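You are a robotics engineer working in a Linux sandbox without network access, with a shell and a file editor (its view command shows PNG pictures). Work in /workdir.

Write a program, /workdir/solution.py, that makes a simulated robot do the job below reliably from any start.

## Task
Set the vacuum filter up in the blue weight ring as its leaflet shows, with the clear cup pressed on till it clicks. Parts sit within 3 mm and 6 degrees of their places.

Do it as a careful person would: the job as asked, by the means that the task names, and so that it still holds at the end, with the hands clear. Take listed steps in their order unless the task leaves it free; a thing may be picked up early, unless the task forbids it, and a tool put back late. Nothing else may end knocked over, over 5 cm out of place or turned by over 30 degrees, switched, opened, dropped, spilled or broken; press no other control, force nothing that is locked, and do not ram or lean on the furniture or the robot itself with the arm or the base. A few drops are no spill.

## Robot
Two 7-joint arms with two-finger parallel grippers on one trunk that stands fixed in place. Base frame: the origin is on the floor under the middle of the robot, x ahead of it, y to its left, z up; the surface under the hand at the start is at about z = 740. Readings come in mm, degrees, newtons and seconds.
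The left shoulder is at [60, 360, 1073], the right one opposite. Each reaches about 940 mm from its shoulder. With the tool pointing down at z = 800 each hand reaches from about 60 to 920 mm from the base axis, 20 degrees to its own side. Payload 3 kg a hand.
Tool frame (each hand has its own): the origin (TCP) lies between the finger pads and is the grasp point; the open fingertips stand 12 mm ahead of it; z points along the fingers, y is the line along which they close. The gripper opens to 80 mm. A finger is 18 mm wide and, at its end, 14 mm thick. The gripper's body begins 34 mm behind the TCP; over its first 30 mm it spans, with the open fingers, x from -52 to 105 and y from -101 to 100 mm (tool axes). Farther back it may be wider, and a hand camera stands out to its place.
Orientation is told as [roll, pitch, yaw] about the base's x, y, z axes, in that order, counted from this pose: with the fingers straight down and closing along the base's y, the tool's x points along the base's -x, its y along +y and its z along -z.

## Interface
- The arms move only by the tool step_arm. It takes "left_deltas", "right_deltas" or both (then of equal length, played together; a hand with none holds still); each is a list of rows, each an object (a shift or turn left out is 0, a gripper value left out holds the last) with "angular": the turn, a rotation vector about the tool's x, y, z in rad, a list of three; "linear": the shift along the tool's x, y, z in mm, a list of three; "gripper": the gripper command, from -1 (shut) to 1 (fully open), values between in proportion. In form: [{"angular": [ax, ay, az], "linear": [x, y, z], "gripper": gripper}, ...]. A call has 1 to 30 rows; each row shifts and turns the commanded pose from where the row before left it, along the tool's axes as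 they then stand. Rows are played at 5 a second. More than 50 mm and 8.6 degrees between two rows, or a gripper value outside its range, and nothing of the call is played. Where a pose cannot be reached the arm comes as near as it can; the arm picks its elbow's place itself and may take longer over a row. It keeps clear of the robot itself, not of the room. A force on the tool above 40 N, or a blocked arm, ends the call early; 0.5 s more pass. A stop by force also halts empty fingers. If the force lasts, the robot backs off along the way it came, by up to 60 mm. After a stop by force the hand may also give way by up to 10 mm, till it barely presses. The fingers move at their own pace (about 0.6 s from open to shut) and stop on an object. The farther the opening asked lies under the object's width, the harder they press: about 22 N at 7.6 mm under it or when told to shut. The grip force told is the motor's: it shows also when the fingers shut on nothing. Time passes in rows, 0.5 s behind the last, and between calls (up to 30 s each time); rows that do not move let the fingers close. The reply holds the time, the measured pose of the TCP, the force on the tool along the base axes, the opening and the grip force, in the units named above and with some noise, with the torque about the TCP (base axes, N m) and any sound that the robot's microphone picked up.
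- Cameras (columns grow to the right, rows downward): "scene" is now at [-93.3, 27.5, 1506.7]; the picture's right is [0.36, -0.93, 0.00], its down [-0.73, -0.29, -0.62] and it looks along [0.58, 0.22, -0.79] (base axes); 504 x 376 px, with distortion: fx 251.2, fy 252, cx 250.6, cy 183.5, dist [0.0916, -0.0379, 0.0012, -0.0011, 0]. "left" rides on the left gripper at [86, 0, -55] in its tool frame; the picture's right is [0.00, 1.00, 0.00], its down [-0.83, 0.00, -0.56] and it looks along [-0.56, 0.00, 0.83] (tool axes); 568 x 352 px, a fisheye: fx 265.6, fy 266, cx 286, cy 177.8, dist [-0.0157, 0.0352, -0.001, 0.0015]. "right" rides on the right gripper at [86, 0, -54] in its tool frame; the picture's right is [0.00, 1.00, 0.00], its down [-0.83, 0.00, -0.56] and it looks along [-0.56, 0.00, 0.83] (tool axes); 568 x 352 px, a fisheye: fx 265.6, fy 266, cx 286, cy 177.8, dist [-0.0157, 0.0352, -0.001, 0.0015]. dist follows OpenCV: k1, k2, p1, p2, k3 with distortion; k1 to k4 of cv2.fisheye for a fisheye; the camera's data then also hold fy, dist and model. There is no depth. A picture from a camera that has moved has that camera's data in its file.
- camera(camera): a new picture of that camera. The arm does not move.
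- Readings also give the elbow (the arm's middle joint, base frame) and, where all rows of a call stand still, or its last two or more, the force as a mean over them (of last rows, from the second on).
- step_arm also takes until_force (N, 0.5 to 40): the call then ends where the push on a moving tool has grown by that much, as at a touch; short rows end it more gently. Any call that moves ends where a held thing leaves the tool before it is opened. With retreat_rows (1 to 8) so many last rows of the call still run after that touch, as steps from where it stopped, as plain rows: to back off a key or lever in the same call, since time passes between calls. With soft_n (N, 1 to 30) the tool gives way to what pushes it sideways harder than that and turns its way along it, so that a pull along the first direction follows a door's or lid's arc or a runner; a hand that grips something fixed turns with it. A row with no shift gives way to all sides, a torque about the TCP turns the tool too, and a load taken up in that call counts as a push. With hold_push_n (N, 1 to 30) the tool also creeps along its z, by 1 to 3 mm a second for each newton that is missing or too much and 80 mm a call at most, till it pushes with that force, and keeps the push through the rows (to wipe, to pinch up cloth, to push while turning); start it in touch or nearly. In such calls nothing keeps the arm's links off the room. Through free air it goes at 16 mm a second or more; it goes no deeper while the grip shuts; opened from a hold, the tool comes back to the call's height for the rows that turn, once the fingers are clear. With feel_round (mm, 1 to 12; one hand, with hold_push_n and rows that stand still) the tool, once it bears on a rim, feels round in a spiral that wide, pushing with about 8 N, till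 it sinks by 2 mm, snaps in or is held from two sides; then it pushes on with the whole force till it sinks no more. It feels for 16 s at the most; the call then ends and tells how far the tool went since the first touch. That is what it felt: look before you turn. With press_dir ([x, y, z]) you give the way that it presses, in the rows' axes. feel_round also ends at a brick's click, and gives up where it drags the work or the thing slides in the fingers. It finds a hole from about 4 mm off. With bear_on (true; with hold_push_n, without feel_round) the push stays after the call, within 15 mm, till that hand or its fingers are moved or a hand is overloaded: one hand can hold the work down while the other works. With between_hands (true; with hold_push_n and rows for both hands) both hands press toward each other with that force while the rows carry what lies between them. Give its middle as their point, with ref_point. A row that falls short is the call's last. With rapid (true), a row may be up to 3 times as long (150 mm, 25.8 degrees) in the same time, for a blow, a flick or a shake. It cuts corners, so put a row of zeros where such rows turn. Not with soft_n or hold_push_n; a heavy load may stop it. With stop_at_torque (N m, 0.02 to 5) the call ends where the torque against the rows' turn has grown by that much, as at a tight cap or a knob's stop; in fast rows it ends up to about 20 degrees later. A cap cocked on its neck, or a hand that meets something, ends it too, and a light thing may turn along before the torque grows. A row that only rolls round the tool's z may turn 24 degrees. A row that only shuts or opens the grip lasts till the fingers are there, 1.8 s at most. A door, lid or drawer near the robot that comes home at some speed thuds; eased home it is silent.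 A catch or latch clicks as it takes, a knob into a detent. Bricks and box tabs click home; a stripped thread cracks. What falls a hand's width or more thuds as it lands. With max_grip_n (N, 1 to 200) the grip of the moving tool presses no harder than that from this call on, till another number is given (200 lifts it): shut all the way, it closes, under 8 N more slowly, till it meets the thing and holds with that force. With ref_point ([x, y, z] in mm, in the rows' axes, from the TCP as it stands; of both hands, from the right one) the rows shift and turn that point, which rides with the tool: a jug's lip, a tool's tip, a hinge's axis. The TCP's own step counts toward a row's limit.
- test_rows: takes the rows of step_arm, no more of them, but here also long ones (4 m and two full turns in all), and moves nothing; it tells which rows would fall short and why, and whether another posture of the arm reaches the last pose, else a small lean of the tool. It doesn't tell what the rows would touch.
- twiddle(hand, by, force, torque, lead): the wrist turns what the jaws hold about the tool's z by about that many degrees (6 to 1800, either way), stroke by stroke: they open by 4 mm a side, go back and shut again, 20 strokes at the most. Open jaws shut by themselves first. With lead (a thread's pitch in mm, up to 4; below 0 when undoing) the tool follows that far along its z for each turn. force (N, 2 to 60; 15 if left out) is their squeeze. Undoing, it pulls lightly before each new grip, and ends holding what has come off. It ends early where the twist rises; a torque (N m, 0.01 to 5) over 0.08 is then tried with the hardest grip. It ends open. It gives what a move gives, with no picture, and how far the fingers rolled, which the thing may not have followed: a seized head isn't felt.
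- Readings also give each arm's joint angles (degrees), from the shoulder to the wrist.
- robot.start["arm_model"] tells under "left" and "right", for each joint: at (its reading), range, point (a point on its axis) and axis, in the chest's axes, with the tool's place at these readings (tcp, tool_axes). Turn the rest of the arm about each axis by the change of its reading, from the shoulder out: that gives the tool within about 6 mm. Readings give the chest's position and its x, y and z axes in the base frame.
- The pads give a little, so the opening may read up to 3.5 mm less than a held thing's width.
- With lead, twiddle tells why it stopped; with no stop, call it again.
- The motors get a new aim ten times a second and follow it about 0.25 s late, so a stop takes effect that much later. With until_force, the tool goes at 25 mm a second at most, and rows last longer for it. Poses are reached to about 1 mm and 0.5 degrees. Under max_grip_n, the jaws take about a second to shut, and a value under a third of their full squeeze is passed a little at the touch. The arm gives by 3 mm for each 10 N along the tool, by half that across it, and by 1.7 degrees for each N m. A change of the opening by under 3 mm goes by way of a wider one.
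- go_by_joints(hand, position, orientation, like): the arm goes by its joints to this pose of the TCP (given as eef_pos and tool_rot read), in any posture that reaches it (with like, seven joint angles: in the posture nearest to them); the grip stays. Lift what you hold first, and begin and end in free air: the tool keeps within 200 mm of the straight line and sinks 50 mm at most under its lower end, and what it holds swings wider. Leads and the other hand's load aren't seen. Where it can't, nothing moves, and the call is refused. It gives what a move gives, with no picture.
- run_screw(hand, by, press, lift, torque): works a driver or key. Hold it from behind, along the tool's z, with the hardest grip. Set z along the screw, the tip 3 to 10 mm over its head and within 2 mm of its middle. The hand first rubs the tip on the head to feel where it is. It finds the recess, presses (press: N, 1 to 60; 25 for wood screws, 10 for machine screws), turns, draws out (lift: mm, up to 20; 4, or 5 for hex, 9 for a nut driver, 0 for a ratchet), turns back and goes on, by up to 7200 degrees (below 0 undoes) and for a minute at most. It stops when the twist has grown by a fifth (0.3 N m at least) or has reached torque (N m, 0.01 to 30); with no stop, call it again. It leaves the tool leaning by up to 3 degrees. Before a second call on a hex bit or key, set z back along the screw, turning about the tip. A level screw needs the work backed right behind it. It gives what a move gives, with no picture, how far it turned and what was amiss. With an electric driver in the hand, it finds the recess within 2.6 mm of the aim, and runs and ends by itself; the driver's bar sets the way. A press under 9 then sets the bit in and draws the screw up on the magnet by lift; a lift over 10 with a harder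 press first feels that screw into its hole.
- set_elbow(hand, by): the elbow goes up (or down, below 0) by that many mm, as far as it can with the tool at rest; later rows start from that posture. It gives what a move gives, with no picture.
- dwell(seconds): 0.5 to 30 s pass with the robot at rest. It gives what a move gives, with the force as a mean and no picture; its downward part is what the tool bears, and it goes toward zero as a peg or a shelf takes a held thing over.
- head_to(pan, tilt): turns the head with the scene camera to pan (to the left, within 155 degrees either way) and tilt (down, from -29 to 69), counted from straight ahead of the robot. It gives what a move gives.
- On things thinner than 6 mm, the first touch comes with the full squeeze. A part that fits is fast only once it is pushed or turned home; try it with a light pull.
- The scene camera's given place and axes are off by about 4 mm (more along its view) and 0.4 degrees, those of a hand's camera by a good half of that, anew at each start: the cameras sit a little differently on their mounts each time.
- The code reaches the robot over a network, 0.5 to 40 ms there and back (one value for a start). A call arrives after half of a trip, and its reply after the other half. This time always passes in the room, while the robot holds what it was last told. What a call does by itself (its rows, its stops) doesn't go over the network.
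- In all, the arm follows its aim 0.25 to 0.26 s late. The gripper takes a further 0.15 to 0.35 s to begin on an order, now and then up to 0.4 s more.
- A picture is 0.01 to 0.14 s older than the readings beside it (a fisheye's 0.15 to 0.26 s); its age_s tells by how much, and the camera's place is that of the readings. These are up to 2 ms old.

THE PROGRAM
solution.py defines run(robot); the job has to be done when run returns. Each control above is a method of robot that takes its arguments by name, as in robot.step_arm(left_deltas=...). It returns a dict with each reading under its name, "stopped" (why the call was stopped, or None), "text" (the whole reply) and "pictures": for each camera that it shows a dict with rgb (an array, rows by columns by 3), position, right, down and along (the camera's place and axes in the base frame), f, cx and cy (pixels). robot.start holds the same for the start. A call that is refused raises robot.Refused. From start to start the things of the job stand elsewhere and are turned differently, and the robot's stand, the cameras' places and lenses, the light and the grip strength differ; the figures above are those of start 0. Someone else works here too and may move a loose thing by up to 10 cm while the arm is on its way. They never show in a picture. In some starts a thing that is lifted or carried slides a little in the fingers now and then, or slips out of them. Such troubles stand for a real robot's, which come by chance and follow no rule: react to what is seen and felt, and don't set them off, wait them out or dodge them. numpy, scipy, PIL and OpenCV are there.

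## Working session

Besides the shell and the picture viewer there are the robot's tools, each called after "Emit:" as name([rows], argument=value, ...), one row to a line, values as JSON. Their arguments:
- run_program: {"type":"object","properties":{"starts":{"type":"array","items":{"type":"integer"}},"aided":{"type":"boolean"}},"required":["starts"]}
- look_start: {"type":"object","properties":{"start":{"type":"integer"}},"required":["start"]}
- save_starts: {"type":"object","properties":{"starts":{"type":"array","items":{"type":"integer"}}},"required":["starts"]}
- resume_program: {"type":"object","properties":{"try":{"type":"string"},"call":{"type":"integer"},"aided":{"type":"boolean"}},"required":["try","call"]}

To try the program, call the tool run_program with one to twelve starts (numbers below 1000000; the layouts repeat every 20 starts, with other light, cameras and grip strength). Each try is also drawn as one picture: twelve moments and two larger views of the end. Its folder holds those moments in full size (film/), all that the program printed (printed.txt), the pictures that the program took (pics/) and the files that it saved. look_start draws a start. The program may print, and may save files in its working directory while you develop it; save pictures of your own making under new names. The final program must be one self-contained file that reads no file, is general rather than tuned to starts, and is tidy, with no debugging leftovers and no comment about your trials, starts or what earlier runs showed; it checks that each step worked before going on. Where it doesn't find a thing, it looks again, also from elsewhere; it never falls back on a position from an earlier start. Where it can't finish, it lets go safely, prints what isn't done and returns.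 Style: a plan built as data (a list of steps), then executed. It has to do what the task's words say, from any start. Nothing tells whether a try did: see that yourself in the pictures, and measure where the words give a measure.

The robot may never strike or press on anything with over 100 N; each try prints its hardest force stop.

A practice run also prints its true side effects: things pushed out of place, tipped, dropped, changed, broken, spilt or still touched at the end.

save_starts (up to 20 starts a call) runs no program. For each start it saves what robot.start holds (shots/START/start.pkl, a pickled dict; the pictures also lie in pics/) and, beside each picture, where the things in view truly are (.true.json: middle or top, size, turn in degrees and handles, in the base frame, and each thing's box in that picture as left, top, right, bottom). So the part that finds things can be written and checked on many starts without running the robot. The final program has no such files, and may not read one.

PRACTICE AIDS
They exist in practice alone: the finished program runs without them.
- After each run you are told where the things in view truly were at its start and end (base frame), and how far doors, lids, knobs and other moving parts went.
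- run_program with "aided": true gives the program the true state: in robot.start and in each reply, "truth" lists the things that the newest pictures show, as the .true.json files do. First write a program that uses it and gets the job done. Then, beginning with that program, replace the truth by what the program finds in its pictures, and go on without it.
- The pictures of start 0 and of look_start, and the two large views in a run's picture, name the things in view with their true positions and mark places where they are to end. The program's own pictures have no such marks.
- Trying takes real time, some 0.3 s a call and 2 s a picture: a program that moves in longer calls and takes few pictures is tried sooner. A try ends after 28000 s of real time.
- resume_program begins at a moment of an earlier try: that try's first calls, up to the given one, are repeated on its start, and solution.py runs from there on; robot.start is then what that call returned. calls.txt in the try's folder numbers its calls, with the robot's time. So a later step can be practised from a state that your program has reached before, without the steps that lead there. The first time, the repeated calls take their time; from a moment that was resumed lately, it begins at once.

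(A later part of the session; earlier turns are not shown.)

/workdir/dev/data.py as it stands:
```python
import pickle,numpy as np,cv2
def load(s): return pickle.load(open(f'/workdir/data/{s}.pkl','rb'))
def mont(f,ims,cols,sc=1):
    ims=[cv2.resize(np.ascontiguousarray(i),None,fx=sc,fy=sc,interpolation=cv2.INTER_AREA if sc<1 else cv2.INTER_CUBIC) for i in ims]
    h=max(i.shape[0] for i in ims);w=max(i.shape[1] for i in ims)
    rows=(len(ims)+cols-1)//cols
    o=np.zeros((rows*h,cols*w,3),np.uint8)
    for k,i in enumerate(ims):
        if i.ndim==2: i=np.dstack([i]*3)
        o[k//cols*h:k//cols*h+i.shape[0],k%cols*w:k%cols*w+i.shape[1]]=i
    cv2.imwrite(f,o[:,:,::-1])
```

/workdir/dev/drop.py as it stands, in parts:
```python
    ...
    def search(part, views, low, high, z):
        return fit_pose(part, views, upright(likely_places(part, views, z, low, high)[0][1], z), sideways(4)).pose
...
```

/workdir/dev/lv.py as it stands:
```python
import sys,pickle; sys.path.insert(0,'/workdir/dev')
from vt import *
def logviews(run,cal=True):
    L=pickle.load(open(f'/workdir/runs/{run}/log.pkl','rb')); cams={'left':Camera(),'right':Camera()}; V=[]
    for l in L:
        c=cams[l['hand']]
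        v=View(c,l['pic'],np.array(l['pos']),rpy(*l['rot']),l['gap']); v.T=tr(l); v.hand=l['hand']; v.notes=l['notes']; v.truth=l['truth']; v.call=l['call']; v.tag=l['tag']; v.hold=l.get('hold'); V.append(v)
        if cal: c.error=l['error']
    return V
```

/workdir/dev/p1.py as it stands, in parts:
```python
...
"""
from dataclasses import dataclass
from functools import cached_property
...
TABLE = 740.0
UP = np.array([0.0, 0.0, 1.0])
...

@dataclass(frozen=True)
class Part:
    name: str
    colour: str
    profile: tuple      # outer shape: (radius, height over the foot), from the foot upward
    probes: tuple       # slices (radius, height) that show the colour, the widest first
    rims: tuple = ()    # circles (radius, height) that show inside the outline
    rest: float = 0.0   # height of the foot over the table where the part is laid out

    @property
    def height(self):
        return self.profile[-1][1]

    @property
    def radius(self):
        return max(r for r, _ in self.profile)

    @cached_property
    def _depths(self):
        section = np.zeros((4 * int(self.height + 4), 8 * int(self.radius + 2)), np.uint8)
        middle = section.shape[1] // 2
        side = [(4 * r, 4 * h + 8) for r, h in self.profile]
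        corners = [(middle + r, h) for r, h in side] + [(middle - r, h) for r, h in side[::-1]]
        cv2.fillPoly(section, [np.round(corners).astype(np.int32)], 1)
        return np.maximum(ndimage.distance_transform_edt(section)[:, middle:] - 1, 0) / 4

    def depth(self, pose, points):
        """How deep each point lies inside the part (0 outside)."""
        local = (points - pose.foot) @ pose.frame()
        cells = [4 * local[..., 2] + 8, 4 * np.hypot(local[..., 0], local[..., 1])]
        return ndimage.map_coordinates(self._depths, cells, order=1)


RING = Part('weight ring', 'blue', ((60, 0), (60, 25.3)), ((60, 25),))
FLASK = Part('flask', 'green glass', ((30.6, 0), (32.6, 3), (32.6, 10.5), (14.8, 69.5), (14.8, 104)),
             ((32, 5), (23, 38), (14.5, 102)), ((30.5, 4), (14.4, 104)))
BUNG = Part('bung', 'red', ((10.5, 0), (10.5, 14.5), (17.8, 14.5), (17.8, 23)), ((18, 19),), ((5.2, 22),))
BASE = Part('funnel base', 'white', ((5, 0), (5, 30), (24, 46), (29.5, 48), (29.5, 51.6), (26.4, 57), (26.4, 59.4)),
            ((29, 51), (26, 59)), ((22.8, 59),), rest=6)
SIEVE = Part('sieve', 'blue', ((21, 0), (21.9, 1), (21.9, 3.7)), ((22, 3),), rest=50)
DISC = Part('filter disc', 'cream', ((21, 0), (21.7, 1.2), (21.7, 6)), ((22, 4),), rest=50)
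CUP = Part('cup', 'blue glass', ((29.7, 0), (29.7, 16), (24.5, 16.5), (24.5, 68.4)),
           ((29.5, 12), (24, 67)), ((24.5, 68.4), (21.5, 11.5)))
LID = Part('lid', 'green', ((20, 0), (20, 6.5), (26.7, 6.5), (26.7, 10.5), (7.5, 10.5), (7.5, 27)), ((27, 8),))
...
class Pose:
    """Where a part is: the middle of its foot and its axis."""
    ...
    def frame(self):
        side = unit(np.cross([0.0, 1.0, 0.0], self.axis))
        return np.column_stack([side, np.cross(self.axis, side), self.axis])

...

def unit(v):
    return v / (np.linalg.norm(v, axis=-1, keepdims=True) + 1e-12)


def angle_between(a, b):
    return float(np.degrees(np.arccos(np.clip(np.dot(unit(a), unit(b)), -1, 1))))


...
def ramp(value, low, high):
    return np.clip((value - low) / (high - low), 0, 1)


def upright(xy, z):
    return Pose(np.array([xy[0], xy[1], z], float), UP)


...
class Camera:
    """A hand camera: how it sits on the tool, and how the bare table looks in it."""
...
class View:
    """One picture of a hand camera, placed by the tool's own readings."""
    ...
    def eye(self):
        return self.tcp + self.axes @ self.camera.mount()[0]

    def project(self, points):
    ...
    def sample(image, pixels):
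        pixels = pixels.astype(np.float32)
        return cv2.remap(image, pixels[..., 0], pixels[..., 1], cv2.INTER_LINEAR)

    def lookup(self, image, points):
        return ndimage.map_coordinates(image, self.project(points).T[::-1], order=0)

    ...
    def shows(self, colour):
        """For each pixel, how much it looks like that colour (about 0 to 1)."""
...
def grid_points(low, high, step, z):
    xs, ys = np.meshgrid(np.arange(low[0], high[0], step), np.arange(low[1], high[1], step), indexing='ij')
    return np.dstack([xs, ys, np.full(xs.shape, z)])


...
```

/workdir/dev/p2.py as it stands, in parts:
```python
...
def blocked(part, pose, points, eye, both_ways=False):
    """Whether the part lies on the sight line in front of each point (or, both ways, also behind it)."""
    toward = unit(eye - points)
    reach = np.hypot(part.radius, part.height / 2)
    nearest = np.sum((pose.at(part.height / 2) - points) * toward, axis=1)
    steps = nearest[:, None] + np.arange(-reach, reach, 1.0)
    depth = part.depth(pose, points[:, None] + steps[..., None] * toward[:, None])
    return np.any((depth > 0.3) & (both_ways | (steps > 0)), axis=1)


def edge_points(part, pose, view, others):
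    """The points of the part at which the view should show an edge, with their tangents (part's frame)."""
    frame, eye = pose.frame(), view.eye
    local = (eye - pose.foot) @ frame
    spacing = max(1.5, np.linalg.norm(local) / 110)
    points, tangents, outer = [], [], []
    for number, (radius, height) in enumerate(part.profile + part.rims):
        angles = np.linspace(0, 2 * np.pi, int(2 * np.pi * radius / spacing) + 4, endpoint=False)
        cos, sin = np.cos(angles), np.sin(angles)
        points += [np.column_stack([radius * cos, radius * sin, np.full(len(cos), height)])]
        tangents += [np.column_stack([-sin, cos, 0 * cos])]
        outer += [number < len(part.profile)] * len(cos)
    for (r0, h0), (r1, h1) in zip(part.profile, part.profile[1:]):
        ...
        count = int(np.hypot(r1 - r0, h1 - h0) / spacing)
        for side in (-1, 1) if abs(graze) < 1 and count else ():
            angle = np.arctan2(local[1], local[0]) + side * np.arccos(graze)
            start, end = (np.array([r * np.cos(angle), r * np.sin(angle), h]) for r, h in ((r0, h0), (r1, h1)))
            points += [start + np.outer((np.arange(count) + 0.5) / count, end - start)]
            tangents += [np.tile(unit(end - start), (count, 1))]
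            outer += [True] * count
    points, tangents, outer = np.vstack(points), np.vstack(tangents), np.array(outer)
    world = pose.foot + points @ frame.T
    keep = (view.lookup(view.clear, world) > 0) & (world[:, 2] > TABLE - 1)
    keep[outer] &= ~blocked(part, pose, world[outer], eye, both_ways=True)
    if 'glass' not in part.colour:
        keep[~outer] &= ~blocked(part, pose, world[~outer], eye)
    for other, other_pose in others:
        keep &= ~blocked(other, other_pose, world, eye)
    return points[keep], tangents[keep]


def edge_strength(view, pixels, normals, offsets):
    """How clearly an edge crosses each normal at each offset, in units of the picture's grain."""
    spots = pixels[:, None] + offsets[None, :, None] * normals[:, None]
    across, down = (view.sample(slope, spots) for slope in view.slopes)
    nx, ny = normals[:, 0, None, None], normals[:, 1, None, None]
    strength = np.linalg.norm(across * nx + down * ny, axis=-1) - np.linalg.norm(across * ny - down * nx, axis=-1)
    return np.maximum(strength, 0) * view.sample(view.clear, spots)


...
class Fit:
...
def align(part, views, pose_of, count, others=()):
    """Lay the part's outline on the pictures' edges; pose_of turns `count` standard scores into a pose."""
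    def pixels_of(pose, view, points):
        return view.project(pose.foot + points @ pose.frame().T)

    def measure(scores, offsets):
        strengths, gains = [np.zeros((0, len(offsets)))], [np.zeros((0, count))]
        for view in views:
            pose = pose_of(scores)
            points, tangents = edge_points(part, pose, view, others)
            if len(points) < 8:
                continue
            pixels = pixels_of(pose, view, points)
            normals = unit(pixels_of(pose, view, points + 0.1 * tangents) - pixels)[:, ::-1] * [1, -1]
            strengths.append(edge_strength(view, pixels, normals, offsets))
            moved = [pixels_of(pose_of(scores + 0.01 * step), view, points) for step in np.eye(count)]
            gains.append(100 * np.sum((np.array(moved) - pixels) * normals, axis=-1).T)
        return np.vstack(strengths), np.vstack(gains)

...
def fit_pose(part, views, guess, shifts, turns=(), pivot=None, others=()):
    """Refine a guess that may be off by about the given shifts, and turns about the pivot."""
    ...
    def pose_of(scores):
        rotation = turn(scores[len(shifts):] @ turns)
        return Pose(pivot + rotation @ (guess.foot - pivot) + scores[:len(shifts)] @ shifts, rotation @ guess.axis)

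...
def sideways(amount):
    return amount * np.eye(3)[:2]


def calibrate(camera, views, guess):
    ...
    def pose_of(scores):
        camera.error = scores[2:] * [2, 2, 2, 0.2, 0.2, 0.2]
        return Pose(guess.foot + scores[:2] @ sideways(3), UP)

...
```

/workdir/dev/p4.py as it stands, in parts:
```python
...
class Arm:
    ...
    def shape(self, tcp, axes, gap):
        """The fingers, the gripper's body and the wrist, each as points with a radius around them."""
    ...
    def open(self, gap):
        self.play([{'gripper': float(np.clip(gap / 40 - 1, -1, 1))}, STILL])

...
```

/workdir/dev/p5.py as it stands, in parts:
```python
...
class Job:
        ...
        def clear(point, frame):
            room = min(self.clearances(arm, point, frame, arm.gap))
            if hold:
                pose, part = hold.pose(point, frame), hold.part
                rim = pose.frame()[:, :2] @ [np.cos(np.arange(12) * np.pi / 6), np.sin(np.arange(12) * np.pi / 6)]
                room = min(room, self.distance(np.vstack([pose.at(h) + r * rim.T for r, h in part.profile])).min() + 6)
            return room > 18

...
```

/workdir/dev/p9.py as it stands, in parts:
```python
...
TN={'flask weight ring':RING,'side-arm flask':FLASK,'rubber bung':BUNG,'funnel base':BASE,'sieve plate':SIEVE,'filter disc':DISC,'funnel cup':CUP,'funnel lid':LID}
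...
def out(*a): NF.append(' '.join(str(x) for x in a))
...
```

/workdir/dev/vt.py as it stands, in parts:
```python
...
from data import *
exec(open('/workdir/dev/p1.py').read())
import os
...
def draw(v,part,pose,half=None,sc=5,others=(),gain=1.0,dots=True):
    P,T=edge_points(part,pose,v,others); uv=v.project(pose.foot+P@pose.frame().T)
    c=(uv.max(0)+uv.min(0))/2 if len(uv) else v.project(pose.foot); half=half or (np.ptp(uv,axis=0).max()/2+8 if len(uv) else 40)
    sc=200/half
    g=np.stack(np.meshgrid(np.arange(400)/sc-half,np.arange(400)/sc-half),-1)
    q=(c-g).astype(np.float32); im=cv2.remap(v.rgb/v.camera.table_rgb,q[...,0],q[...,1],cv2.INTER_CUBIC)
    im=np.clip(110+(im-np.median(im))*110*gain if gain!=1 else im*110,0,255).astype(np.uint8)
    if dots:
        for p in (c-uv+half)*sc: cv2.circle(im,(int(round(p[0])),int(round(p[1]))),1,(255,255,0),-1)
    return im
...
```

View /tmp/m.png

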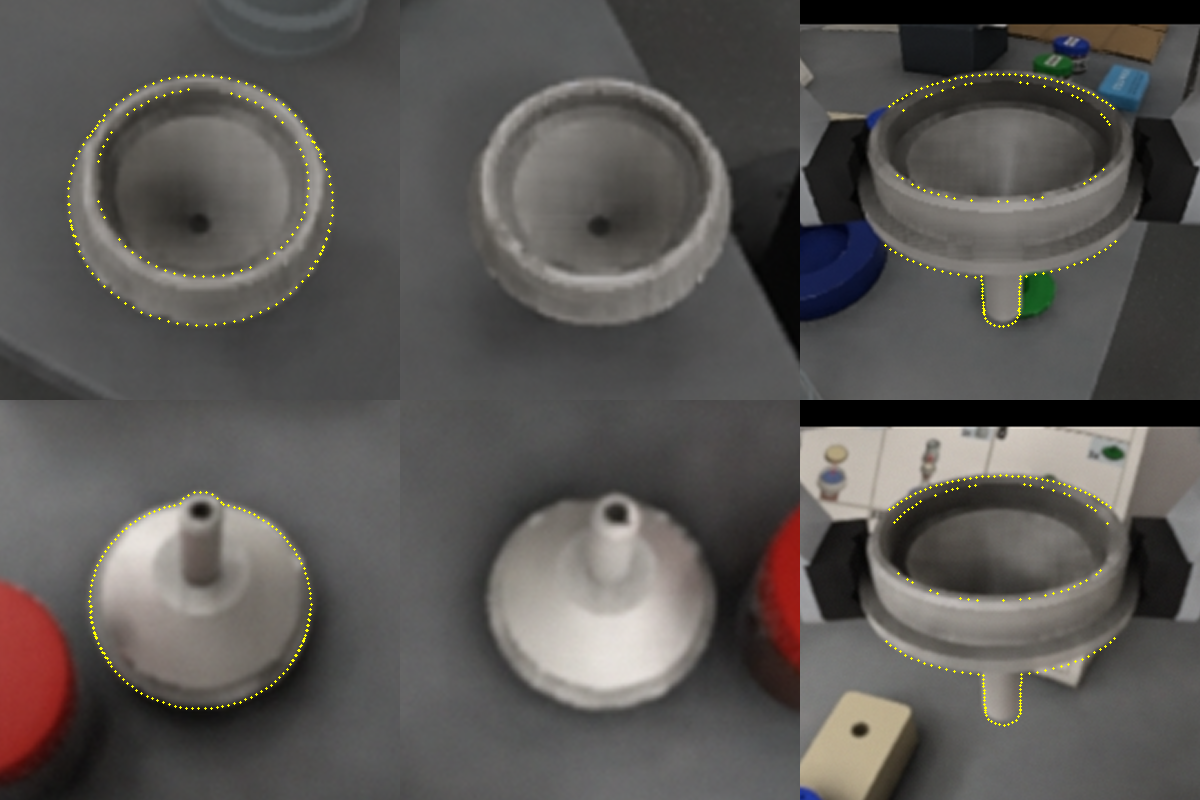

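```bash
cd /workdir; python3 - <<'E'
s=open('dev/p1.py').read()
s=s.replace("""    rest: float = 0.0   # height""","""    bore: tuple = ()    # the recess in its top: (radius, height), from the top downward
    rest: float = 0.0   # height""")
s=s.replace("for r, h in self.profile]\n        corners","for r, h in self.profile + self.bore]\n        corners")
open('dev/p1.py','w').write(s)
E
cat > dev/shape.py <<'E'
import sys,glob,dataclasses; sys.path.insert(0,'/workdir/dev')
from lv import *
G={p.name:[] for p in TN.values()}
for run in sorted(glob.glob('/workdir/runs/01[45]_*')):
    run=run.split('/')[-1]
    if run[-2:] in ('41','43','51','54','55','48'): continue
    for v in logviews(run):
        for n in v.notes:
            if n[0]=='over': G[n[1]].append(([v],Pose(*n[4]),0.7))
            if n[0]=='look': G[n[1]].append(([v],Pose(n[2],n[3]),0.15))
for run in ('016_start12','016_start4'):
    V=logviews(run)
    for tn,p in TN.items():
        C=[v for v in V if v.tag=='close '+p.name]
        if not C: continue
        t=[q for q in C[0].truth if q['name']==tn][0]
        if t['tilt'] in (0,180):
            inv=t['tilt']==180
            g=Pose(np.r_[C[0].T[p],740+p.height*inv],UP*(1-2*inv)); G[p.name]+=[(C,fit_pose(p,C,g,sideways(1)).pose,0.15)]*2
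def refine(part):
    verts=np.array(part.profile+part.rims,float); v0=verts.copy(); n=len(part.profile)
    groups=[[V,pose,sz] for V,pose,sz in G[part.name]]; D=np.zeros((len(groups),3))
    for it,width in enumerate((4,3,2,2,1.5)):
        p=dataclasses.replace(part,profile=tuple(map(tuple,verts[:n])),rims=tuple(map(tuple,verts[n:])))
        A=[];b=[];W=[]
        for gi,(V,pose,sz) in enumerate(groups):
            pose=Pose(pose.foot+D[gi],pose.axis); F=pose.frame()
            for v in V:
                P,T=edge_points(p,pose,v,())
                if len(P)<5: continue
                px=lambda Q:v.project(pose.foot+Q@F.T)
                uv=px(P); N=unit(px(P+0.1*T)-uv)[:,::-1]*[1,-1]
                off=np.arange(-width,width+.01,.25); S=edge_strength(v,uv,N,off); pk=S.argmax(1)
                rh=np.c_[np.hypot(P[:,0],P[:,1]),P[:,2]]; w=np.zeros((len(P),len(verts)))
                d=np.linalg.norm(rh[:,None]-verts,axis=-1)
                for i in range(len(P)):
                    if d[i].min()<1e-6: w[i,d[i].argmin()]=1
                    else:
                        k=np.argmin([d[i,k]+d[i,k+1]-np.linalg.norm(verts[k]-verts[k+1]) for k in range(n-1)]); t=d[i,k]/(d[i,k]+d[i,k+1]); w[i,k]=1-t; w[i,k+1]=t
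                gr=np.sum((px(P+0.1*unit(P*[1,1,0]))-uv)*N,1)*10; gh=np.sum((px(P+[0,0,.1])-uv)*N,1)*10
                J=np.zeros((len(P),2*len(verts)+3*len(groups))); J[:,0:2*len(verts):2]=w*gr[:,None]; J[:,1:2*len(verts):2]=w*gh[:,None]
                for k in range(3): J[:,2*len(verts)+3*gi+k]=np.sum((px(P+0.1*F[k])-uv)*N,1)*10
                A.append(J); b.append(off[pk]); W.append(ramp(S.max(1),1.5,4)*(abs(off[pk])<width))
        A=np.vstack(A);b=np.concatenate(b);W=np.concatenate(W)*0.15
        sig=np.r_[np.full(2*len(verts),0.8),np.ravel([[0.7,0.7,g[2]] for g in groups])]; sig[1]=0.05; cur=np.r_[(verts-v0).ravel(),D.ravel()]; x=0*cur
        for _ in range(5):
            w=W/(1+((b-A@x)/0.7)**2); H=A.T@(w[:,None]*A)+np.diag(sig**-2); x=np.linalg.solve(H,A.T@(w*b)-cur/sig**2)
        verts+=x[:2*len(verts)].reshape(-1,2); D+=x[2*len(verts):].reshape(-1,3)
    sd=np.sqrt(np.diag(np.linalg.inv(H)))[:2*len(verts)].reshape(-1,2)
    print(part.name,'meanD hold',D[[g[2]>.5 for g in groups]].mean(0))
    print('   ',' '.join('(%.1f,%.1f|%.1f,%.1f)'%(*a,*s) for a,s in zip(verts,sd)))
R=dataclasses.replace
refine(R(BUNG,profile=((9,0),(10.5,14.5),(17.8,14.5),(17.8,23)),rims=((6,23),(17.8,23)),bore=((6,23),(5,20),(5,1))))
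refine(R(BASE,profile=((4.5,0),(4.5,30),(11.5,30),(26.5,47),(29.5,48),(29.5,51.6),(26.2,51.6),(26.2,59.4)),rims=((22.8,59.4),),bore=((22.8,59.4),(22.8,53))))
for p in (SIEVE,DISC,CUP,LID,FLASK): refine(p)
E
python3 dev/shape.py
```

```text
bung meanD hold [ 0.11 -0.03  0.33]
    (9.2,0.0|0.1,0.0) (10.7,14.5|0.6,0.8) (17.7,14.6|0.1,0.2) (17.8,22.9|0.1,0.2) (5.4,21.9|0.1,0.2) (18.0,22.8|0.1,0.1)
funnel base meanD hold [0.25 0.03 0.1 ]
    (4.9,0.0|0.2,0.0) (5.2,30.0|0.4,0.8) (12.4,29.3|0.5,0.6) (26.7,46.8|0.8,0.8) (29.8,48.8|0.1,0.2) (29.9,49.4|0.1,0.2) (26.2,51.6|0.8,0.8) (26.0,59.8|0.2,0.2) (22.9,58.9|0.1,0.1)
sieve meanD hold [-0.09  0.01  0.34]
    (21.2,0.0|0.1,0.0) (21.7,0.7|0.1,0.2) (21.8,3.7|0.1,0.2)
filter disc meanD hold [ 0.18 -0.15  0.34]
    (21.2,0.0|0.1,0.0) (21.6,0.7|0.1,0.2) (21.8,6.0|0.1,0.2)
cup meanD hold [0.12 0.12 0.25]
    (29.8,0.0|0.1,0.0) (29.8,15.8|0.1,0.3) (24.5,16.5|0.3,0.8) (24.6,68.3|0.1,0.2) (24.5,68.5|0.0,0.1) (21.4,11.2|0.1,0.2)
lid meanD hold [-0.22  0.07 -0.3 ]
    (20.4,-0.0|0.2,0.0) (20.0,6.5|0.8,0.8) (27.1,8.9|0.0,0.2) (27.1,9.0|0.0,0.2) (7.5,10.5|0.8,0.8) (7.7,27.4|0.6,0.4)
flask meanD hold [-0.01  0.13  0.46]
    (30.6,0.0|0.8,0.1) (33.2,3.0|0.1,0.4) (32.5,11.9|0.1,0.5) (15.0,69.3|0.2,0.5) (14.7,104.3|0.1,0.2) (30.2,4.3|0.1,0.3) (14.6,104.3|0.1,0.1)
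```

```bash
cd /workdir; cat > /tmp/a.py <<'E'
import sys; sys.path.insert(0,'/workdir/dev')
from lv import *
V=logviews('016_start4'); W=logviews('016_start12')
g=lambda V,t:[v for v in V if v.tag==t]
r1=[draw(g(W,'hold '+p.name)[0],p,Pose(*g(W,'hold '+p.name)[0].hold),half=85,dots=False) for p in (LID,SIEVE,DISC)]
r2=[]
for X,p in ((V,DISC),(W,DISC),(W,SIEVE)):
    v=g(X,'close '+p.name)[1]; r2.append(draw(v,p,upright(v.T[p],740),half=32,dots=False))
cv2.imwrite('/tmp/m.png',np.vstack([np.hstack(r1),np.hstack(r2)])[...,::-1])
E
python3 /tmp/a.py
```

```text
(no output)
```

View /tmp/m.png

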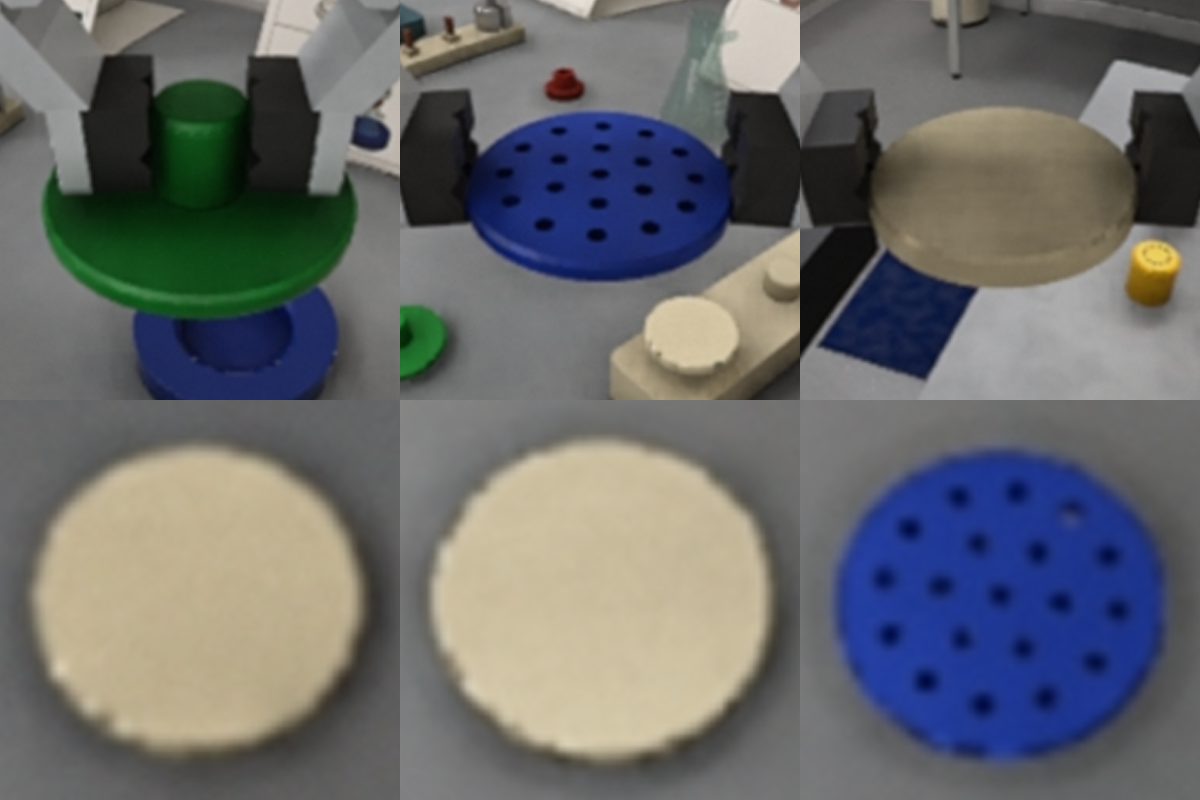

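```bash
cd /workdir; mkdir -p dev/v1; cp dev/p[1-59].py dev/v1/; python3 - <<'E'
s=open('dev/p1.py').read()
a=s.index("@dataclass(frozen=True)\nclass Part"); b=s.index("def unit(v)")
s=s[:a]+'''@dataclass(frozen=True)
class Part:
    name: str
    colour: str
    profile: tuple      # outer shape: (radius, height over the foot), from the foot upward
    probes: tuple       # slices (radius, height) that show the colour, the widest first
    grips: tuple = ()   # bands (height, width) to hold it by; only the first leaves its seat free
    rims: tuple = ()    # circles (radius, height) that show inside the outline
    bore: tuple = ()    # the recess in its top: (radius, height), from the top downward
    rest: float = 0.0   # height of the foot over the table where the part is laid out

    @property
    def height(self):
        return self.profile[-1][1]

    @property
    def radius(self):
        return max(r for r, _ in self.profile)

    @property
    def flat(self):
        """Plates are the same on both sides."""
        return self.height < 8

    @cached_property
    def _depths(self):
        section = np.zeros((4 * int(self.height + 4), 8 * int(self.radius + 2)), np.uint8)
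        middle = section.shape[1] // 2
        side = [(4 * r, 4 * h + 8) for r, h in self.profile + self.bore]
        corners = [(middle + r, h) for r, h in side] + [(middle - r, h) for r, h in side[::-1]]
        cv2.fillPoly(section, [np.round(corners).astype(np.int32)], 1)
        return np.maximum(ndimage.distance_transform_edt(section)[:, middle:] - 1, 0) / 4

    def depth(self, pose, points):
        """How deep each point lies inside the part (0 outside)."""
        local = (points - pose.foot) @ pose.frame
        cells = [4 * local[..., 2] + 8, 4 * np.hypot(local[..., 0], local[..., 1])]
        return ndimage.map_coordinates(self._depths, cells, order=1)

    def hull(self, pose):
        """Points on the circles of the profile."""
        angles = np.linspace(0, 2 * np.pi, 16, endpoint=False)
        return pose.place(np.array([(r * np.cos(a), r * np.sin(a), h) for r, h in self.profile for a in angles]))

    def lowest(self, pose):
        return min(pose.at(h)[2] - r * np.hypot(*pose.axis[:2]) for r, h in self.profile)

    def middle(self, pose):
        return pose.at(self.height / 2)


RING = Part('weight ring', 'blue', profile=((60, 0), (60, 25.3)), probes=((60, 25),))
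FLASK = Part('flask', 'green glass',
             profile=((30.6, 0), (32.9, 3), (32.6, 11.5), (14.9, 69.4), (14.8, 104.2)),
             probes=((32, 5), (23, 38), (14.5, 102)), grips=((95, 29.5),), rims=((30.3, 4.2), (14.5, 104.2)))
BUNG = Part('bung', 'red', profile=((9.2, 0), (10.7, 14.5), (17.8, 14.5), (17.8, 23)),
            probes=((18, 19),), grips=((19, 35.5), (6, 19.5)), rims=((5.5, 22),), bore=((6.3, 23), (5, 21.5), (5, 10)))
BASE = Part('funnel base', 'white',
            profile=((4.9, 0), (4.9, 30), (12, 30), (26.7, 46.8), (29.8, 48.5), (29.8, 50), (26.1, 51.6), (26.1, 59.6)),
            probes=((29, 51), (26, 59)), grips=((49.5, 58.5), (12, 9.8)), rims=((22.9, 59),),
            bore=((22.9, 59.6), (22.9, 53)), rest=6)
SIEVE = Part('sieve', 'blue', profile=((21.2, 0), (21.8, 0.7), (21.8, 3.7)), probes=((22, 3),), grips=((1.8, 43),), rest=50)
DISC = Part('filter disc', 'cream', profile=((21.2, 0), (21.7, 0.7), (21.7, 6)), probes=((22, 4),), grips=((3, 43),), rest=50)
CUP = Part('cup', 'blue glass', profile=((29.8, 0), (29.8, 15.8), (24.5, 16.5), (24.5, 68.4)),
           probes=((29.5, 12), (24, 67)), grips=((48, 48.5), (7, 59.5)), rims=((24.5, 68.4), (21.4, 11.2)))
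LID = Part('lid', 'green', profile=((20.3, 0), (20.3, 7.4), (26.4, 7.4), (27.1, 9), (26.4, 10.4), (7.5, 10.4), (7.5, 27.2)),
           probes=((27, 8),), grips=((21.5, 15), (9, 53.5), (3, 40.5)))


@dataclass
class Pose:
    """Where a part is: the middle of its foot, and its axes (the third is the one it is round about)."""
    foot: np.ndarray
    frame: np.ndarray

    @property
    def axis(self):
        return self.frame[:, 2]

    @property
    def tilt(self):
        return angle_between(self.axis, UP)

    def at(self, height):
        return self.foot + height * self.axis

    def place(self, points):
        return self.foot + points @ self.frame.T

    def shifted(self, by):
        return Pose(self.foot + by, self.frame)


'''+s[b:]
s=s.replace("    return Pose(np.array([xy[0], xy[1], z], float), UP)","""    return Pose(np.array([xy[0], xy[1], z], float), np.eye(3))


def leaning(tilt, heading):
    \"\"\"Axes whose third leans from the vertical toward the heading, and whose second is level.\"\"\"
    return Rotation.from_euler('yz', [tilt, heading], degrees=True).as_matrix()""")
open('dev/p1.py','w').write(s)

s=open('dev/p2.py').read()
s=s.replace("nearest = np.sum((pose.at(part.height / 2) - points)","nearest = np.sum((part.middle(pose) - points)")
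s=s.replace("""    frame, eye = pose.frame(), view.eye
    local = (eye - pose.foot) @ frame
""","""    eye = view.eye
    local = (eye - pose.foot) @ pose.frame
""")
s=s.replace("world = pose.foot + points @ frame.T","world = pose.place(points)")
s=s.replace("""def edge_strength(""",'''def edge_pixels(pose, view, points, tangents):
    """Where edge points lie in the picture, and their normals there."""
    pixels = view.project(pose.place(points))
    return pixels, unit(view.project(pose.place(points + 0.1 * tangents)) - pixels)[:, ::-1] * [1, -1]


def edge_strength(''')
s=s.replace("""    def pixels_of(pose, view, points):
        return view.project(pose.foot + points @ pose.frame().T)

""","")
s=s.replace("""            pixels = pixels_of(pose, view, points)
            normals = unit(pixels_of(pose, view, points + 0.1 * tangents) - pixels)[:, ::-1] * [1, -1]
""","""            pixels, normals = edge_pixels(pose, view, points, tangents)
""")
s=s.replace("pixels_of(pose_of(scores + 0.01 * step), view, points)","view.project(pose_of(scores + 0.01 * step).place(points))")
s=s.replace("rotation @ guess.axis)","rotation @ guess.frame)")
s=s.replace("return Pose(guess.foot + scores[:2] @ sideways(3), UP)","return guess.shifted(scores[:2] @ sideways(3))")
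s+='''

def resting(part, xy, frame):
    """The pose in which the part, so turned, touches the table with its middle over the spot."""
    pose = Pose(np.r_[xy, 0] - part.height / 2 * frame[:, 2], frame)
    return pose.shifted((TABLE - part.lowest(pose)) * UP)


def any_pose(part, views, spot, rises, others):
    """Find the part near the spot, lying in any way, with its lowest point at about one of the rises over the table."""
    shifts = np.vstack([grid_points((-27, -27), (28, 28), 3, rise).reshape(-1, 3) for rise in rises])
    fields = []
    for view in views:
        shown = cv2.GaussianBlur(view.shows(part.colour).astype(np.float32), (0, 0), 2.5)
        doubled = np.sum((view.slopes[0] + 1j * view.slopes[1]) ** 2, axis=-1)
        doubled = ndimage.gaussian_filter(doubled / (abs(doubled) + 12), 2.0)
        field = np.dstack([*np.gradient(6 * shown)[::-1], doubled.real, doubled.imag]) * view.clear[..., None]
        fields.append((field.astype(np.float32), shown))
    guesses = []
    for tilt in range(0, 91 if part.flat else 181, 15):
        for heading in np.linspace(0, 360, max(1, round(24 * np.sin(np.radians(tilt)))), endpoint=False):
            pose, score = resting(part, spot, leaning(tilt, heading)), np.zeros(len(shifts))
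            for view, (field, shown) in zip(views, fields):
                points, tangents = edge_points(part, pose.shifted(np.mean(rises) * UP), view, ())
                if len(points) >= 20:
                    some = np.linspace(0, len(points) - 1, 40).astype(int)
                    nx, ny = edge_pixels(pose, view, points[some], tangents[some])[1].T
                    f = view.sample(field, view.project(shifts[:, None] + pose.place(points[some]))).transpose(2, 0, 1)
                    score += np.mean(abs(f[0] * nx + f[1] * ny) + f[2] * (nx ** 2 - ny ** 2) + f[3] * 2 * nx * ny, axis=1)
                    core = np.array([pose.at(height) for _, height in part.probes])
                    score += 0.5 * view.sample(shown, view.project(shifts[:, None] + core)).mean(axis=1)
            guesses.append((score.max(), pose.shifted(shifts[score.argmax()])))
    fits = [fit_pose(part, views, pose, 3 * np.eye(3), 6 * pose.frame.T[:2], part.middle(pose), others)
            for _, pose in sorted(guesses, key=lambda guess: -guess[0])[:8]]
    return max(fits, key=lambda fit: fit.support * (fit.points > 40) * (part.lowest(fit.pose) > TABLE - 2.5))
'''
open('dev/p2.py','w').write(s)
for f in ('dev/vt.py',):
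    s=open(f).read(); s=s.replace("pose.foot+P@pose.frame().T","pose.place(P)"); open(f,'w').write(s)
E
cat > dev/t10.py <<'E'
import sys,time; sys.path.insert(0,'/workdir/dev')
from lv import *
for run in sys.argv[1:]:
    V=logviews(run)
    for tn,p in TN.items():
        C=[v for v in V if v.tag=='close '+p.name]
        if not C: continue
        t=[q for q in C[0].truth if q['name']==tn][0]; t0=time.time()
        f=any_pose(p,C[::2],np.array(t['centre'][:2])+[11,-8],(0,7),())
        print(run,p.name,'sup %.2f/%d tilt %.1f true %d'%(f.support,f.points,f.pose.tilt,t['tilt']),p.middle(f.pose)-t['centre'],'low %.1f'%(p.lowest(f.pose)-TABLE),'%.1fs'%(time.time()-t0))
E
python3 dev/t10.py 016_start12 016_start4 016_start0
```

```text
016_start12 flask sup 0.68/665 tilt 0.1 true 0 [-2.72 -0.45  0.15] low 0.0 10.4s
016_start12 bung sup 0.94/142 tilt 172.8 true 180 [-0.5   1.48  0.22] low -2.4 5.0s
016_start12 funnel base sup 0.91/464 tilt 0.6 true 0 [-0.4   0.23 -0.27] low -0.1 9.8s
016_start12 sieve sup 0.99/217 tilt 0.9 true 0 [-0.4  -0.15 -0.2 ] low -0.4 2.5s
016_start12 filter disc sup 0.87/206 tilt 8.1 true 0 [ 0.18 -0.32  1.8 ] low -1.2 2.6s
016_start12 cup sup 0.87/599 tilt 0.1 true 0 [-0.1  -0.02  0.3 ] low 0.0 8.2s
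016_start12 lid sup 0.99/312 tilt 0.6 true 0 [-0.02 -0.1   0.67] low -0.1 6.3s
016_start4 flask sup 0.46/811 tilt 90.1 true 90 [ 2.54 -0.84  2.06] low 0.2 10.7s
016_start4 bung sup 0.87/175 tilt 172.9 true 0 [ 0.53  1.31 14.67] low 12.1 4.8s
016_start4 funnel base sup 0.96/426 tilt 179.4 true 180 [0.05 0.3  0.03] low -0.1 10.8s
016_start4 sieve sup 0.98/215 tilt 3.8 true 0 [ 0.27  0.22 -0.01] low -1.2 3.6s
016_start4 filter disc sup 0.98/198 tilt 5.0 true 180 [-0.71  0.6   0.49] low -1.3 3.5s
016_start4 cup sup 0.84/592 tilt 0.2 true 0 [0.06 0.25 0.14] low -0.2 10.0s
016_start4 lid sup 0.99/313 tilt 0.8 true 0 [ 0.07 -0.01  0.87] low -0.0 8.2s
016_start0 flask sup 0.39/797 tilt 100.7 true 101 [-0.46 -1.4   0.44] low -1.1 12.5s
```

```bash
cd /workdir; python3 - <<'E'
s=open('dev/p1.py').read()
a=s.index("    @cached_property\n    def _depths"); b=s.index("    def hull(")
s=s[:a]+'''    @property
    def sure(self):
        """The share of its outline that the pictures have to bear out."""
        return 0.36 if 'glass' in self.colour else 0.55

    @cached_property
    def _distances(self):
        section = np.zeros((4 * int(self.height + 100), 8 * int(self.radius + 50)), np.uint8)
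        middle = section.shape[1] // 2
        side = [(4 * r, 4 * (h + 50)) for r, h in self.profile + self.bore]
        corners = [(middle + r, h) for r, h in side] + [(middle - r, h) for r, h in side[::-1]]
        cv2.fillPoly(section, [np.round(corners).astype(np.int32)], 1)
        inside, outside = ndimage.distance_transform_edt(section), ndimage.distance_transform_edt(1 - section)
        return (outside - np.maximum(inside - 1, 0))[:, middle:] / 4

    def distance(self, pose, points):
        """How far each point is from the part (below 0 inside it; only true up to 50)."""
        local = (points - pose.foot) @ pose.frame
        cells = [4 * (local[..., 2] + 50), 4 * np.hypot(local[..., 0], local[..., 1])]
        return ndimage.map_coordinates(self._distances, cells, order=1, mode='nearest')

'''+s[b:]
s=s.replace("""    rest: float = 0.0   # height""","""    tilts: tuple = (0,)  # at which it comes to rest on a table
    rest: float = 0.0   # height""")
s=s.replace("grips=((95, 29.5),), rims=((30.3, 4.2), (14.5, 104.2)))","grips=((96, 29.5),), rims=((30.3, 4.2), (14.5, 104.2)),\n             tilts=(0, 101))")
s=s.replace("bore=((6.3, 23), (5, 21.5), (5, 10)))","bore=((6.3, 23), (5, 21.5), (5, 10)),\n            tilts=(0, 60, 90, 180))")
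s=s.replace("(22.9, 53)), rest=6)","(22.9, 53)), tilts=(0, 62, 111, 180), rest=6)")
s=s.replace("(21.4, 11.2)))","(21.4, 11.2)),\n           tilts=(0, 96, 180))")
s=s.replace("(3, 40.5)))","(3, 40.5)), tilts=(0, 138, 180))")
s=s.replace("""        return Pose(self.foot + by, self.frame)
""","""        return Pose(self.foot + by, self.frame)

    def spun(self, angle):
        return Pose(self.foot, self.frame @ leaning(0, angle))
""")
s=s.replace("""    return Rotation.from_euler('yz', [tilt, heading], degrees=True).as_matrix()""","""    (ct, ch), (st, sh) = np.cos(np.radians([tilt, heading])), np.sin(np.radians([tilt, heading]))
    return np.array([[ch * ct, -sh, ch * st], [sh * ct, ch, sh * st], [-st, 0, ct]])""")
open('dev/p1.py','w').write(s)

s=open('dev/p2.py').read()
s=s.replace("""    depth = part.depth(pose, points[:, None] + steps[..., None] * toward[:, None])
    return np.any((depth > 0.3) & (both_ways | (steps > 0)), axis=1)""","""    inside = part.distance(pose, points[:, None] + steps[..., None] * toward[:, None]) < -0.3
    return np.any(inside & (both_ways | (steps > 0)), axis=1)""")
a=s.index("def any_pose(")
s=s[:a]+'''def likeness_fields(part, view):
    """The blurred share of the part's colour; and its gradient with the edges' doubled directions."""
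    shown = cv2.GaussianBlur(view.shows(part.colour).astype(np.float32), (0, 0), 2.5)
    doubled = np.sum((view.slopes[0] + 1j * view.slopes[1]) ** 2, axis=-1)
    doubled = ndimage.gaussian_filter(doubled / (abs(doubled) + 12), 2.0)
    edges = np.dstack([*np.gradient(6 * shown)[::-1], doubled.real, doubled.imag]) * view.clear[..., None]
    return shown, edges.astype(np.float32)


def best_shift(part, views, fields, pose, shifts):
    """Slide the part's outline over the views; return the best score and the pose that has it."""
    score = np.zeros(len(shifts))
    core = np.array([pose.at(height) for _, height in part.probes])
    for view, (shown, edges) in zip(views, fields):
        points, tangents = edge_points(part, pose.shifted(shifts.mean(0)), view, ())
        if len(points) >= 20:
            some = np.linspace(0, len(points) - 1, 40).astype(int)
            nx, ny = edge_pixels(pose, view, points[some], tangents[some])[1].T
            e = view.sample(edges, view.project(shifts[:, None] + pose.place(points[some]))).transpose(2, 0, 1)
            score += np.mean(abs(e[0] * nx + e[1] * ny) + e[2] * (nx ** 2 - ny ** 2) + e[3] * 2 * nx * ny, axis=1)
            score += 0.5 * view.sample(shown, view.project(shifts[:, None] + core)).mean(axis=1)
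    return score.max(), pose.shifted(shifts[score.argmax()])


def refit(part, views, pose, others, spread=2.0):
    """Refine a pose: along the table if the part lies as it does on a table, else in every way."""
    settled = abs(part.lowest(pose) - TABLE) < 0.01 and min(abs(pose.tilt - tilt) for tilt in part.tilts) < 0.01
    if settled or pose.tilt < 0.01:
        return fit_pose(part, views, pose, sideways(spread), 2 * spread * UP, part.middle(pose), others)
    return fit_pose(part, views, pose, spread * np.eye(3), 2 * spread * pose.frame.T[:2], part.middle(pose), others)


def any_pose(part, views, spot, rises, others):
    """Find the part near the spot, lying in any way: on the table, or on something about one of the rises high."""
    fields = [likeness_fields(part, view) for view in views]

    def guesses(tilt, heights):
        shifts = np.vstack([grid_points((-27, -27), (28, 28), 3, height).reshape(-1, 3) for height in heights])
        headings = np.linspace(0, 360, max(1, round(24 * np.sin(np.radians(tilt)))), endpoint=False)
        return [best_shift(part, views, fields, resting(part, spot, leaning(tilt, heading)), shifts) for heading in headings]

    def best(entries, count=1):
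        return [entry for _, entry in sorted(entries, key=lambda entry: -entry[0])[:count]]

    fits = []
    for tilt in part.tilts:
        fits += [(0.1, refit(part, views, pose, others, 3)) for pose in best(guesses(tilt, [0]), 2)]
    loose = [guess for tilt in range(0, 91 if part.flat else 181, 15) for guess in guesses(tilt, rises)]
    for pose in best(loose, 6):
        fits.append((0, fit_pose(part, views, pose, 3 * np.eye(3), 6 * pose.frame.T[:2], part.middle(pose), others)))
    return best([(bonus + fit.support * (fit.points > 40 and part.lowest(fit.pose) > TABLE - 2), fit) for bonus, fit in fits])[0]


def colour_share(part, views, pose):
    """How much of the part's colour the views show where it is thought to be."""
    points = part.hull(pose)
    points += 0.3 * (part.middle(pose) - points)
    shown = sum(view.lookup(view.shows(part.colour) * view.clear, points).sum() for view in views)
    return shown / (sum(view.lookup(view.clear, points).sum() for view in views) + 1)
'''
open('dev/p2.py','w').write(s)
E
cat > dev/p4.py <<'E'


# ------------------------------------------------------------------------------------- the arms

class Setback(Exception):
    """Something did not go as meant; the step may be tried again."""


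STILL = {'linear': [0, 0, 0]}
FINGERS_DOWN = np.diag([-1.0, 1.0, -1.0])


def tool_axes(angles):
    return Rotation.from_euler('xyz', angles, degrees=True).as_matrix() @ FINGERS_DOWN


def tool_angles(axes):
    return Rotation.from_matrix(axes @ FINGERS_DOWN).as_euler('xyz', degrees=True)


def wrapped(angle):
    return (angle + 180) % 360 - 180


class Link:
    """The robot's controls, with the latest readings and the number of clicks heard."""

    def __init__(self, robot):
        self.robot, self.readings, self.clicks = robot, dict(robot.start), 0

    def call(self, control, **arguments):
        try:
            reply = getattr(self.robot, control)(**arguments)
        except self.robot.Refused as refusal:
            raise Setback(f'{control} was refused: {refusal}') from refusal
        self.readings.update(reply)
        self.clicks += bool(re.search('heard:.*(snap|click)', reply.get('text', '')))
        return reply


class Arm:
    """One arm with its gripper and camera."""
    UPPER_ARM, FOREARM, WRIST_BACK, WRIST_ASIDE, FINGERTIP = 327.0, 393.0, 207.0, 88.0, 12.0
    BODY = np.array([(x, y, z) for x in np.linspace(-52, 105, 12) for y in np.linspace(-101, 101, 15)
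                     for z in (-34, -64, -94) if z == -34 or x in (-52, 105) or abs(y) == 101])
    FINGER = np.array([(x, y, z) for x in (-9, 0, 9) for y, z in ((0, 12), (14, 12), (18, -4), (30, -18), (45, -30))])

    def __init__(self, link, side):
        self.link, self.side, self.camera = link, side, Camera()
        outward = 1 if side == 'left' else -1
        self.shoulder = np.array([60.0, 360.0 * outward, 1073.0])
        self.rest = np.array([380.0, 500.0 * outward, 1080.0])
        self.first_posture = list(link.readings[side + '_joint angles'])

    @property
    def tcp(self):
        return np.array(self.link.readings[self.side + '_eef_pos'], float)

    @property
    def axes(self):
        return tool_axes(self.link.readings[self.side + '_tool_rot'])

    @property
    def gap(self):
        return self.link.readings[self.side + '_finger_gap']

    def bearing(self, point):
        """The direction and the level distance of a point from the shoulder."""
        dx, dy = point[:2] - self.shoulder[:2]
        return np.degrees(np.arctan2(dy, dx)), np.hypot(dx, dy)

    def wrist(self, tcp, axes):
        """With the elbow up: the wrist's centre, the direction from it to the elbow, and the elbow's axis."""
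        back = self.shoulder - tcp
        centre = tcp - self.WRIST_BACK * axes[:, 2] + self.WRIST_ASIDE * unit(back - back @ axes[:, 2] * axes[:, 2])
        home, span = unit(self.shoulder - centre), np.linalg.norm(self.shoulder - centre)
        across = unit(np.array([-home[1], home[0], 0]))
        cos = np.clip((self.FOREARM ** 2 + span ** 2 - self.UPPER_ARM ** 2) / (2 * self.FOREARM * span), -1, 1)
        return centre, cos * home + np.sqrt(1 - cos ** 2) * np.cross(home, across), across

    def effort(self, tcp, axes):
        """How stretched, folded or wound up the arm is in this pose and just above it; infinite if out of reach."""
        twist = abs(wrapped(np.degrees(np.arctan2(-axes[0, 1], axes[1, 1])) - self.bearing(tcp)[0]))
        if twist > 135 or axes[2, 2] > -0.3:
            return np.inf
        centre, forearm, across = self.wrist(tcp, axes)
        spans = [np.linalg.norm(centre + rise * UP - self.shoulder) for rise in (0, 90)]
        bent_back = np.degrees(np.arcsin(np.cross(axes[:, 2], forearm) @ across)) + 12
        if max(spans) > 703 or min(spans) < 225 or bent_back > 28:
            return np.inf
        return ((max(0, max(spans) - 600) / 60) ** 2 + (max(0, 330 - min(spans)) / 40) ** 2
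                + (max(0, bent_back - 5) / 10) ** 2 + (twist / 100) ** 2)

    def fingers(self, tcp, axes, gap):
        finger = self.FINGER + [0, gap / 2, 0]
        return tcp + np.vstack([finger, finger * [1, -1, 1]]) @ axes.T

    def shape(self, tcp, axes, gap):
        """The fingers, the gripper's body and the wrist, each as points with a radius around them."""
        centre, forearm, across = self.wrist(tcp, axes)
        joints = [tcp - 150 * axes[:, 2]] + [centre + along * forearm + aside * across
                                             for along in (0, 70, 140) for aside in (-70, 0, 70)]
        return (self.fingers(tcp, axes, gap), 0), (tcp + self.BODY @ axes.T, 0), (np.array(joints), 58)

    def over_table(self, tcp, axes, gap):
        """Whether the hand stays clear of the table."""
        return self.fingers(tcp, axes, gap)[:, 2].min() > TABLE + 0.5 and tcp[2] + min(self.BODY @ axes[2]) > TABLE + 4

    def route(self, start, end, step, swing=7.5):
        """Poses (tcp, axes) from start to end, swinging round the shoulder so that the wrist never winds up."""
        ends = []
        for tcp, axes in (start, end):
            (heading, distance), (roll, pitch, yaw) = self.bearing(tcp), tool_angles(axes)
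            ends.append(np.array([heading, distance, tcp[2], roll, pitch, wrapped(yaw - heading)]))
        change = ends[1] - ends[0]
        length = np.linalg.norm([np.radians(change[0]) * max(ends[0][1], ends[1][1]), change[1], change[2]])
        angle = abs(change[3]) + abs(change[4]) + abs(change[5] + change[0])
        return [(np.r_[self.shoulder[:2] + distance * leaning(0, heading)[:2, 0], z], tool_axes([roll, pitch, twist + heading]))
                for heading, distance, z, roll, pitch, twist in np.linspace(*ends, int(max(length / step, angle / swing)) + 2)]

    def rows(self, goals, step, swing=7.5):
        """The rows that lead through the goals, each a pose (tcp, axes)."""
        poses = [(self.tcp, self.axes)]
        for goal in goals:
            poses += self.route(poses[-1], goal, step, swing)[1:]
        return [{'linear': ((end - start) @ frame).tolist(),
                 'angular': Rotation.from_matrix(frame.T @ end_frame).as_rotvec().tolist()}
                for (start, frame), (end, end_frame) in zip(poses, poses[1:])]

    def reaches(self, tcp, axes):
        """Whether the arm can go over to the pose, down to it, and away again."""
        height = max(self.tcp[2], tcp[2] + 70)
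        above = np.r_[tcp[:2], height], axes
        rows = self.rows([(np.r_[self.tcp[:2], height], self.axes), above, (tcp, axes), above, (self.rest, FINGERS_DOWN)], 150, 30)
        return 'fall short' not in self.link.call('test_rows', **{self.side + '_deltas': rows[:30]})['text']

    def play(self, rows, **options):
        """Play rows; return whether they ended at the touch that was asked for."""
        for first in range(0, len(rows), 30):
            stopped = self.link.call('step_arm', **{self.side + '_deltas': rows[first:first + 30]}, **options)['stopped']
            if stopped and 'as was asked' in stopped:
                return True
            if stopped:
                raise Setback(stopped)
        return False

    def move(self, tcp, axes=None, step=40, within=6.0):
        """Move through free air, and correct till the tool is that near."""
        axes = self.axes if axes is None else axes
        for _ in range(4):
            if np.linalg.norm(self.tcp - tcp) < within and np.abs(self.axes - axes).max() < 0.01 * within:
                return
            self.play(self.rows([(tcp, axes)], step) + [STILL, STILL])
        if np.linalg.norm(self.tcp - tcp) > 6 or np.abs(self.axes - axes).max() > 0.06:
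            raise Setback(f'the {self.side} arm does not get to {np.round(tcp)}')

    def feel(self, tcp, axes, force, step=4):
        """Move slowly till the push has grown by the force; return whether it did."""
        return self.play(self.rows([(tcp, axes)], step), until_force=force)

    def open(self, gap):
        self.play([{'gripper': float(np.clip(gap / 40 - 1, -1, 1))}, STILL])

    def close(self):
        self.play([{'gripper': -1}, STILL, STILL])

    def look(self):
        self.link.call('dwell', seconds=0.6)
        picture = self.link.call('camera', camera=self.side)['pictures'][self.side]
        return View(self.camera, picture, self.tcp, self.axes, self.gap)


@dataclass
class Hold:
    """A part in a gripper, or a way to take it: its pose in the tool's frame and its width between the fingers."""
    arm: Arm
    part: Part
    width: float
    local: Pose

    @property
    def opening(self):
        return min(self.width + 22, 80)

    def pose(self, tcp=None, axes=None):
        """Where the part is, with the tool in that pose or where it stands."""
        tcp, axes = (self.arm.tcp, self.arm.axes) if tcp is None else (tcp, axes)
        return Pose(tcp + axes @ self.local.foot, axes @ self.local.frame)

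    def tool(self, pose):
        """Where the tool is, with the part in that pose."""
        axes = pose.frame @ self.local.frame.T
        return pose.foot - axes @ self.local.foot, axes

    def set_pose(self, pose):
        self.local = Pose((pose.foot - self.arm.tcp) @ self.arm.axes, self.arm.axes.T @ pose.frame)

    def is_firm(self):
        return abs(self.arm.gap - self.width) < 3
E
sed -i 's/^from dataclasses import dataclass/import re\nfrom dataclasses import dataclass, replace/' dev/p1.py
python3 dev/t10.py 016_start12 016_start4 016_start0
```

```text
016_start12 flask sup 0.69/666 tilt 0.0 true 0 [-2.71 -0.43  0.1 ] low 0.0 16.1s
016_start12 bung sup 0.94/161 tilt 180.0 true 180 [-0.38  0.24  0.5 ] low 0.0 6.8s
016_start12 funnel base sup 0.91/463 tilt 0.0 true 0 [-0.58  0.38 -0.2 ] low 0.0 15.5s
016_start12 sieve sup 0.98/217 tilt 0.0 true 0 [-0.39 -0.17 -0.15] low 0.0 3.4s
016_start12 filter disc sup 0.87/206 tilt 8.1 true 0 [ 0.18 -0.32  1.8 ] low -1.2 3.5s
016_start12 cup sup 0.85/595 tilt 0.0 true 0 [-0.11  0.01  0.2 ] low 0.0 12.8s
016_start12 lid sup 0.97/317 tilt 0.0 true 0 [0.05 0.01 0.6 ] low 0.0 7.8s
016_start4 flask sup 0.46/811 tilt 90.1 true 90 [ 2.54 -0.84  2.06] low 0.2 10.9s
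016_start4 bung sup 0.87/188 tilt 0.0 true 0 [-0.11  0.41  0.5 ] low 0.0 4.6s
016_start4 funnel base sup 0.95/424 tilt 180.0 true 180 [ 0.27  0.24 -0.2 ] low -0.0 10.4s
016_start4 sieve sup 0.96/220 tilt 0.0 true 0 [ 0.29  0.18 -0.15] low 0.0 2.4s
016_start4 filter disc sup 0.95/196 tilt 0.0 true 180 [-0.6   0.52  0.  ] low 0.0 2.3s
016_start4 cup sup 0.84/592 tilt 0.0 true 0 [0.05 0.27 0.2 ] low 0.0 8.5s
016_start4 lid sup 0.98/312 tilt 0.0 true 0 [ 0.2 -0.1  0.6] low 0.0 6.3s
016_start0 flask sup 0.38/801 tilt 101.0 true 101 [-1.11 -1.79  1.47] low 0.0 11.7s
```

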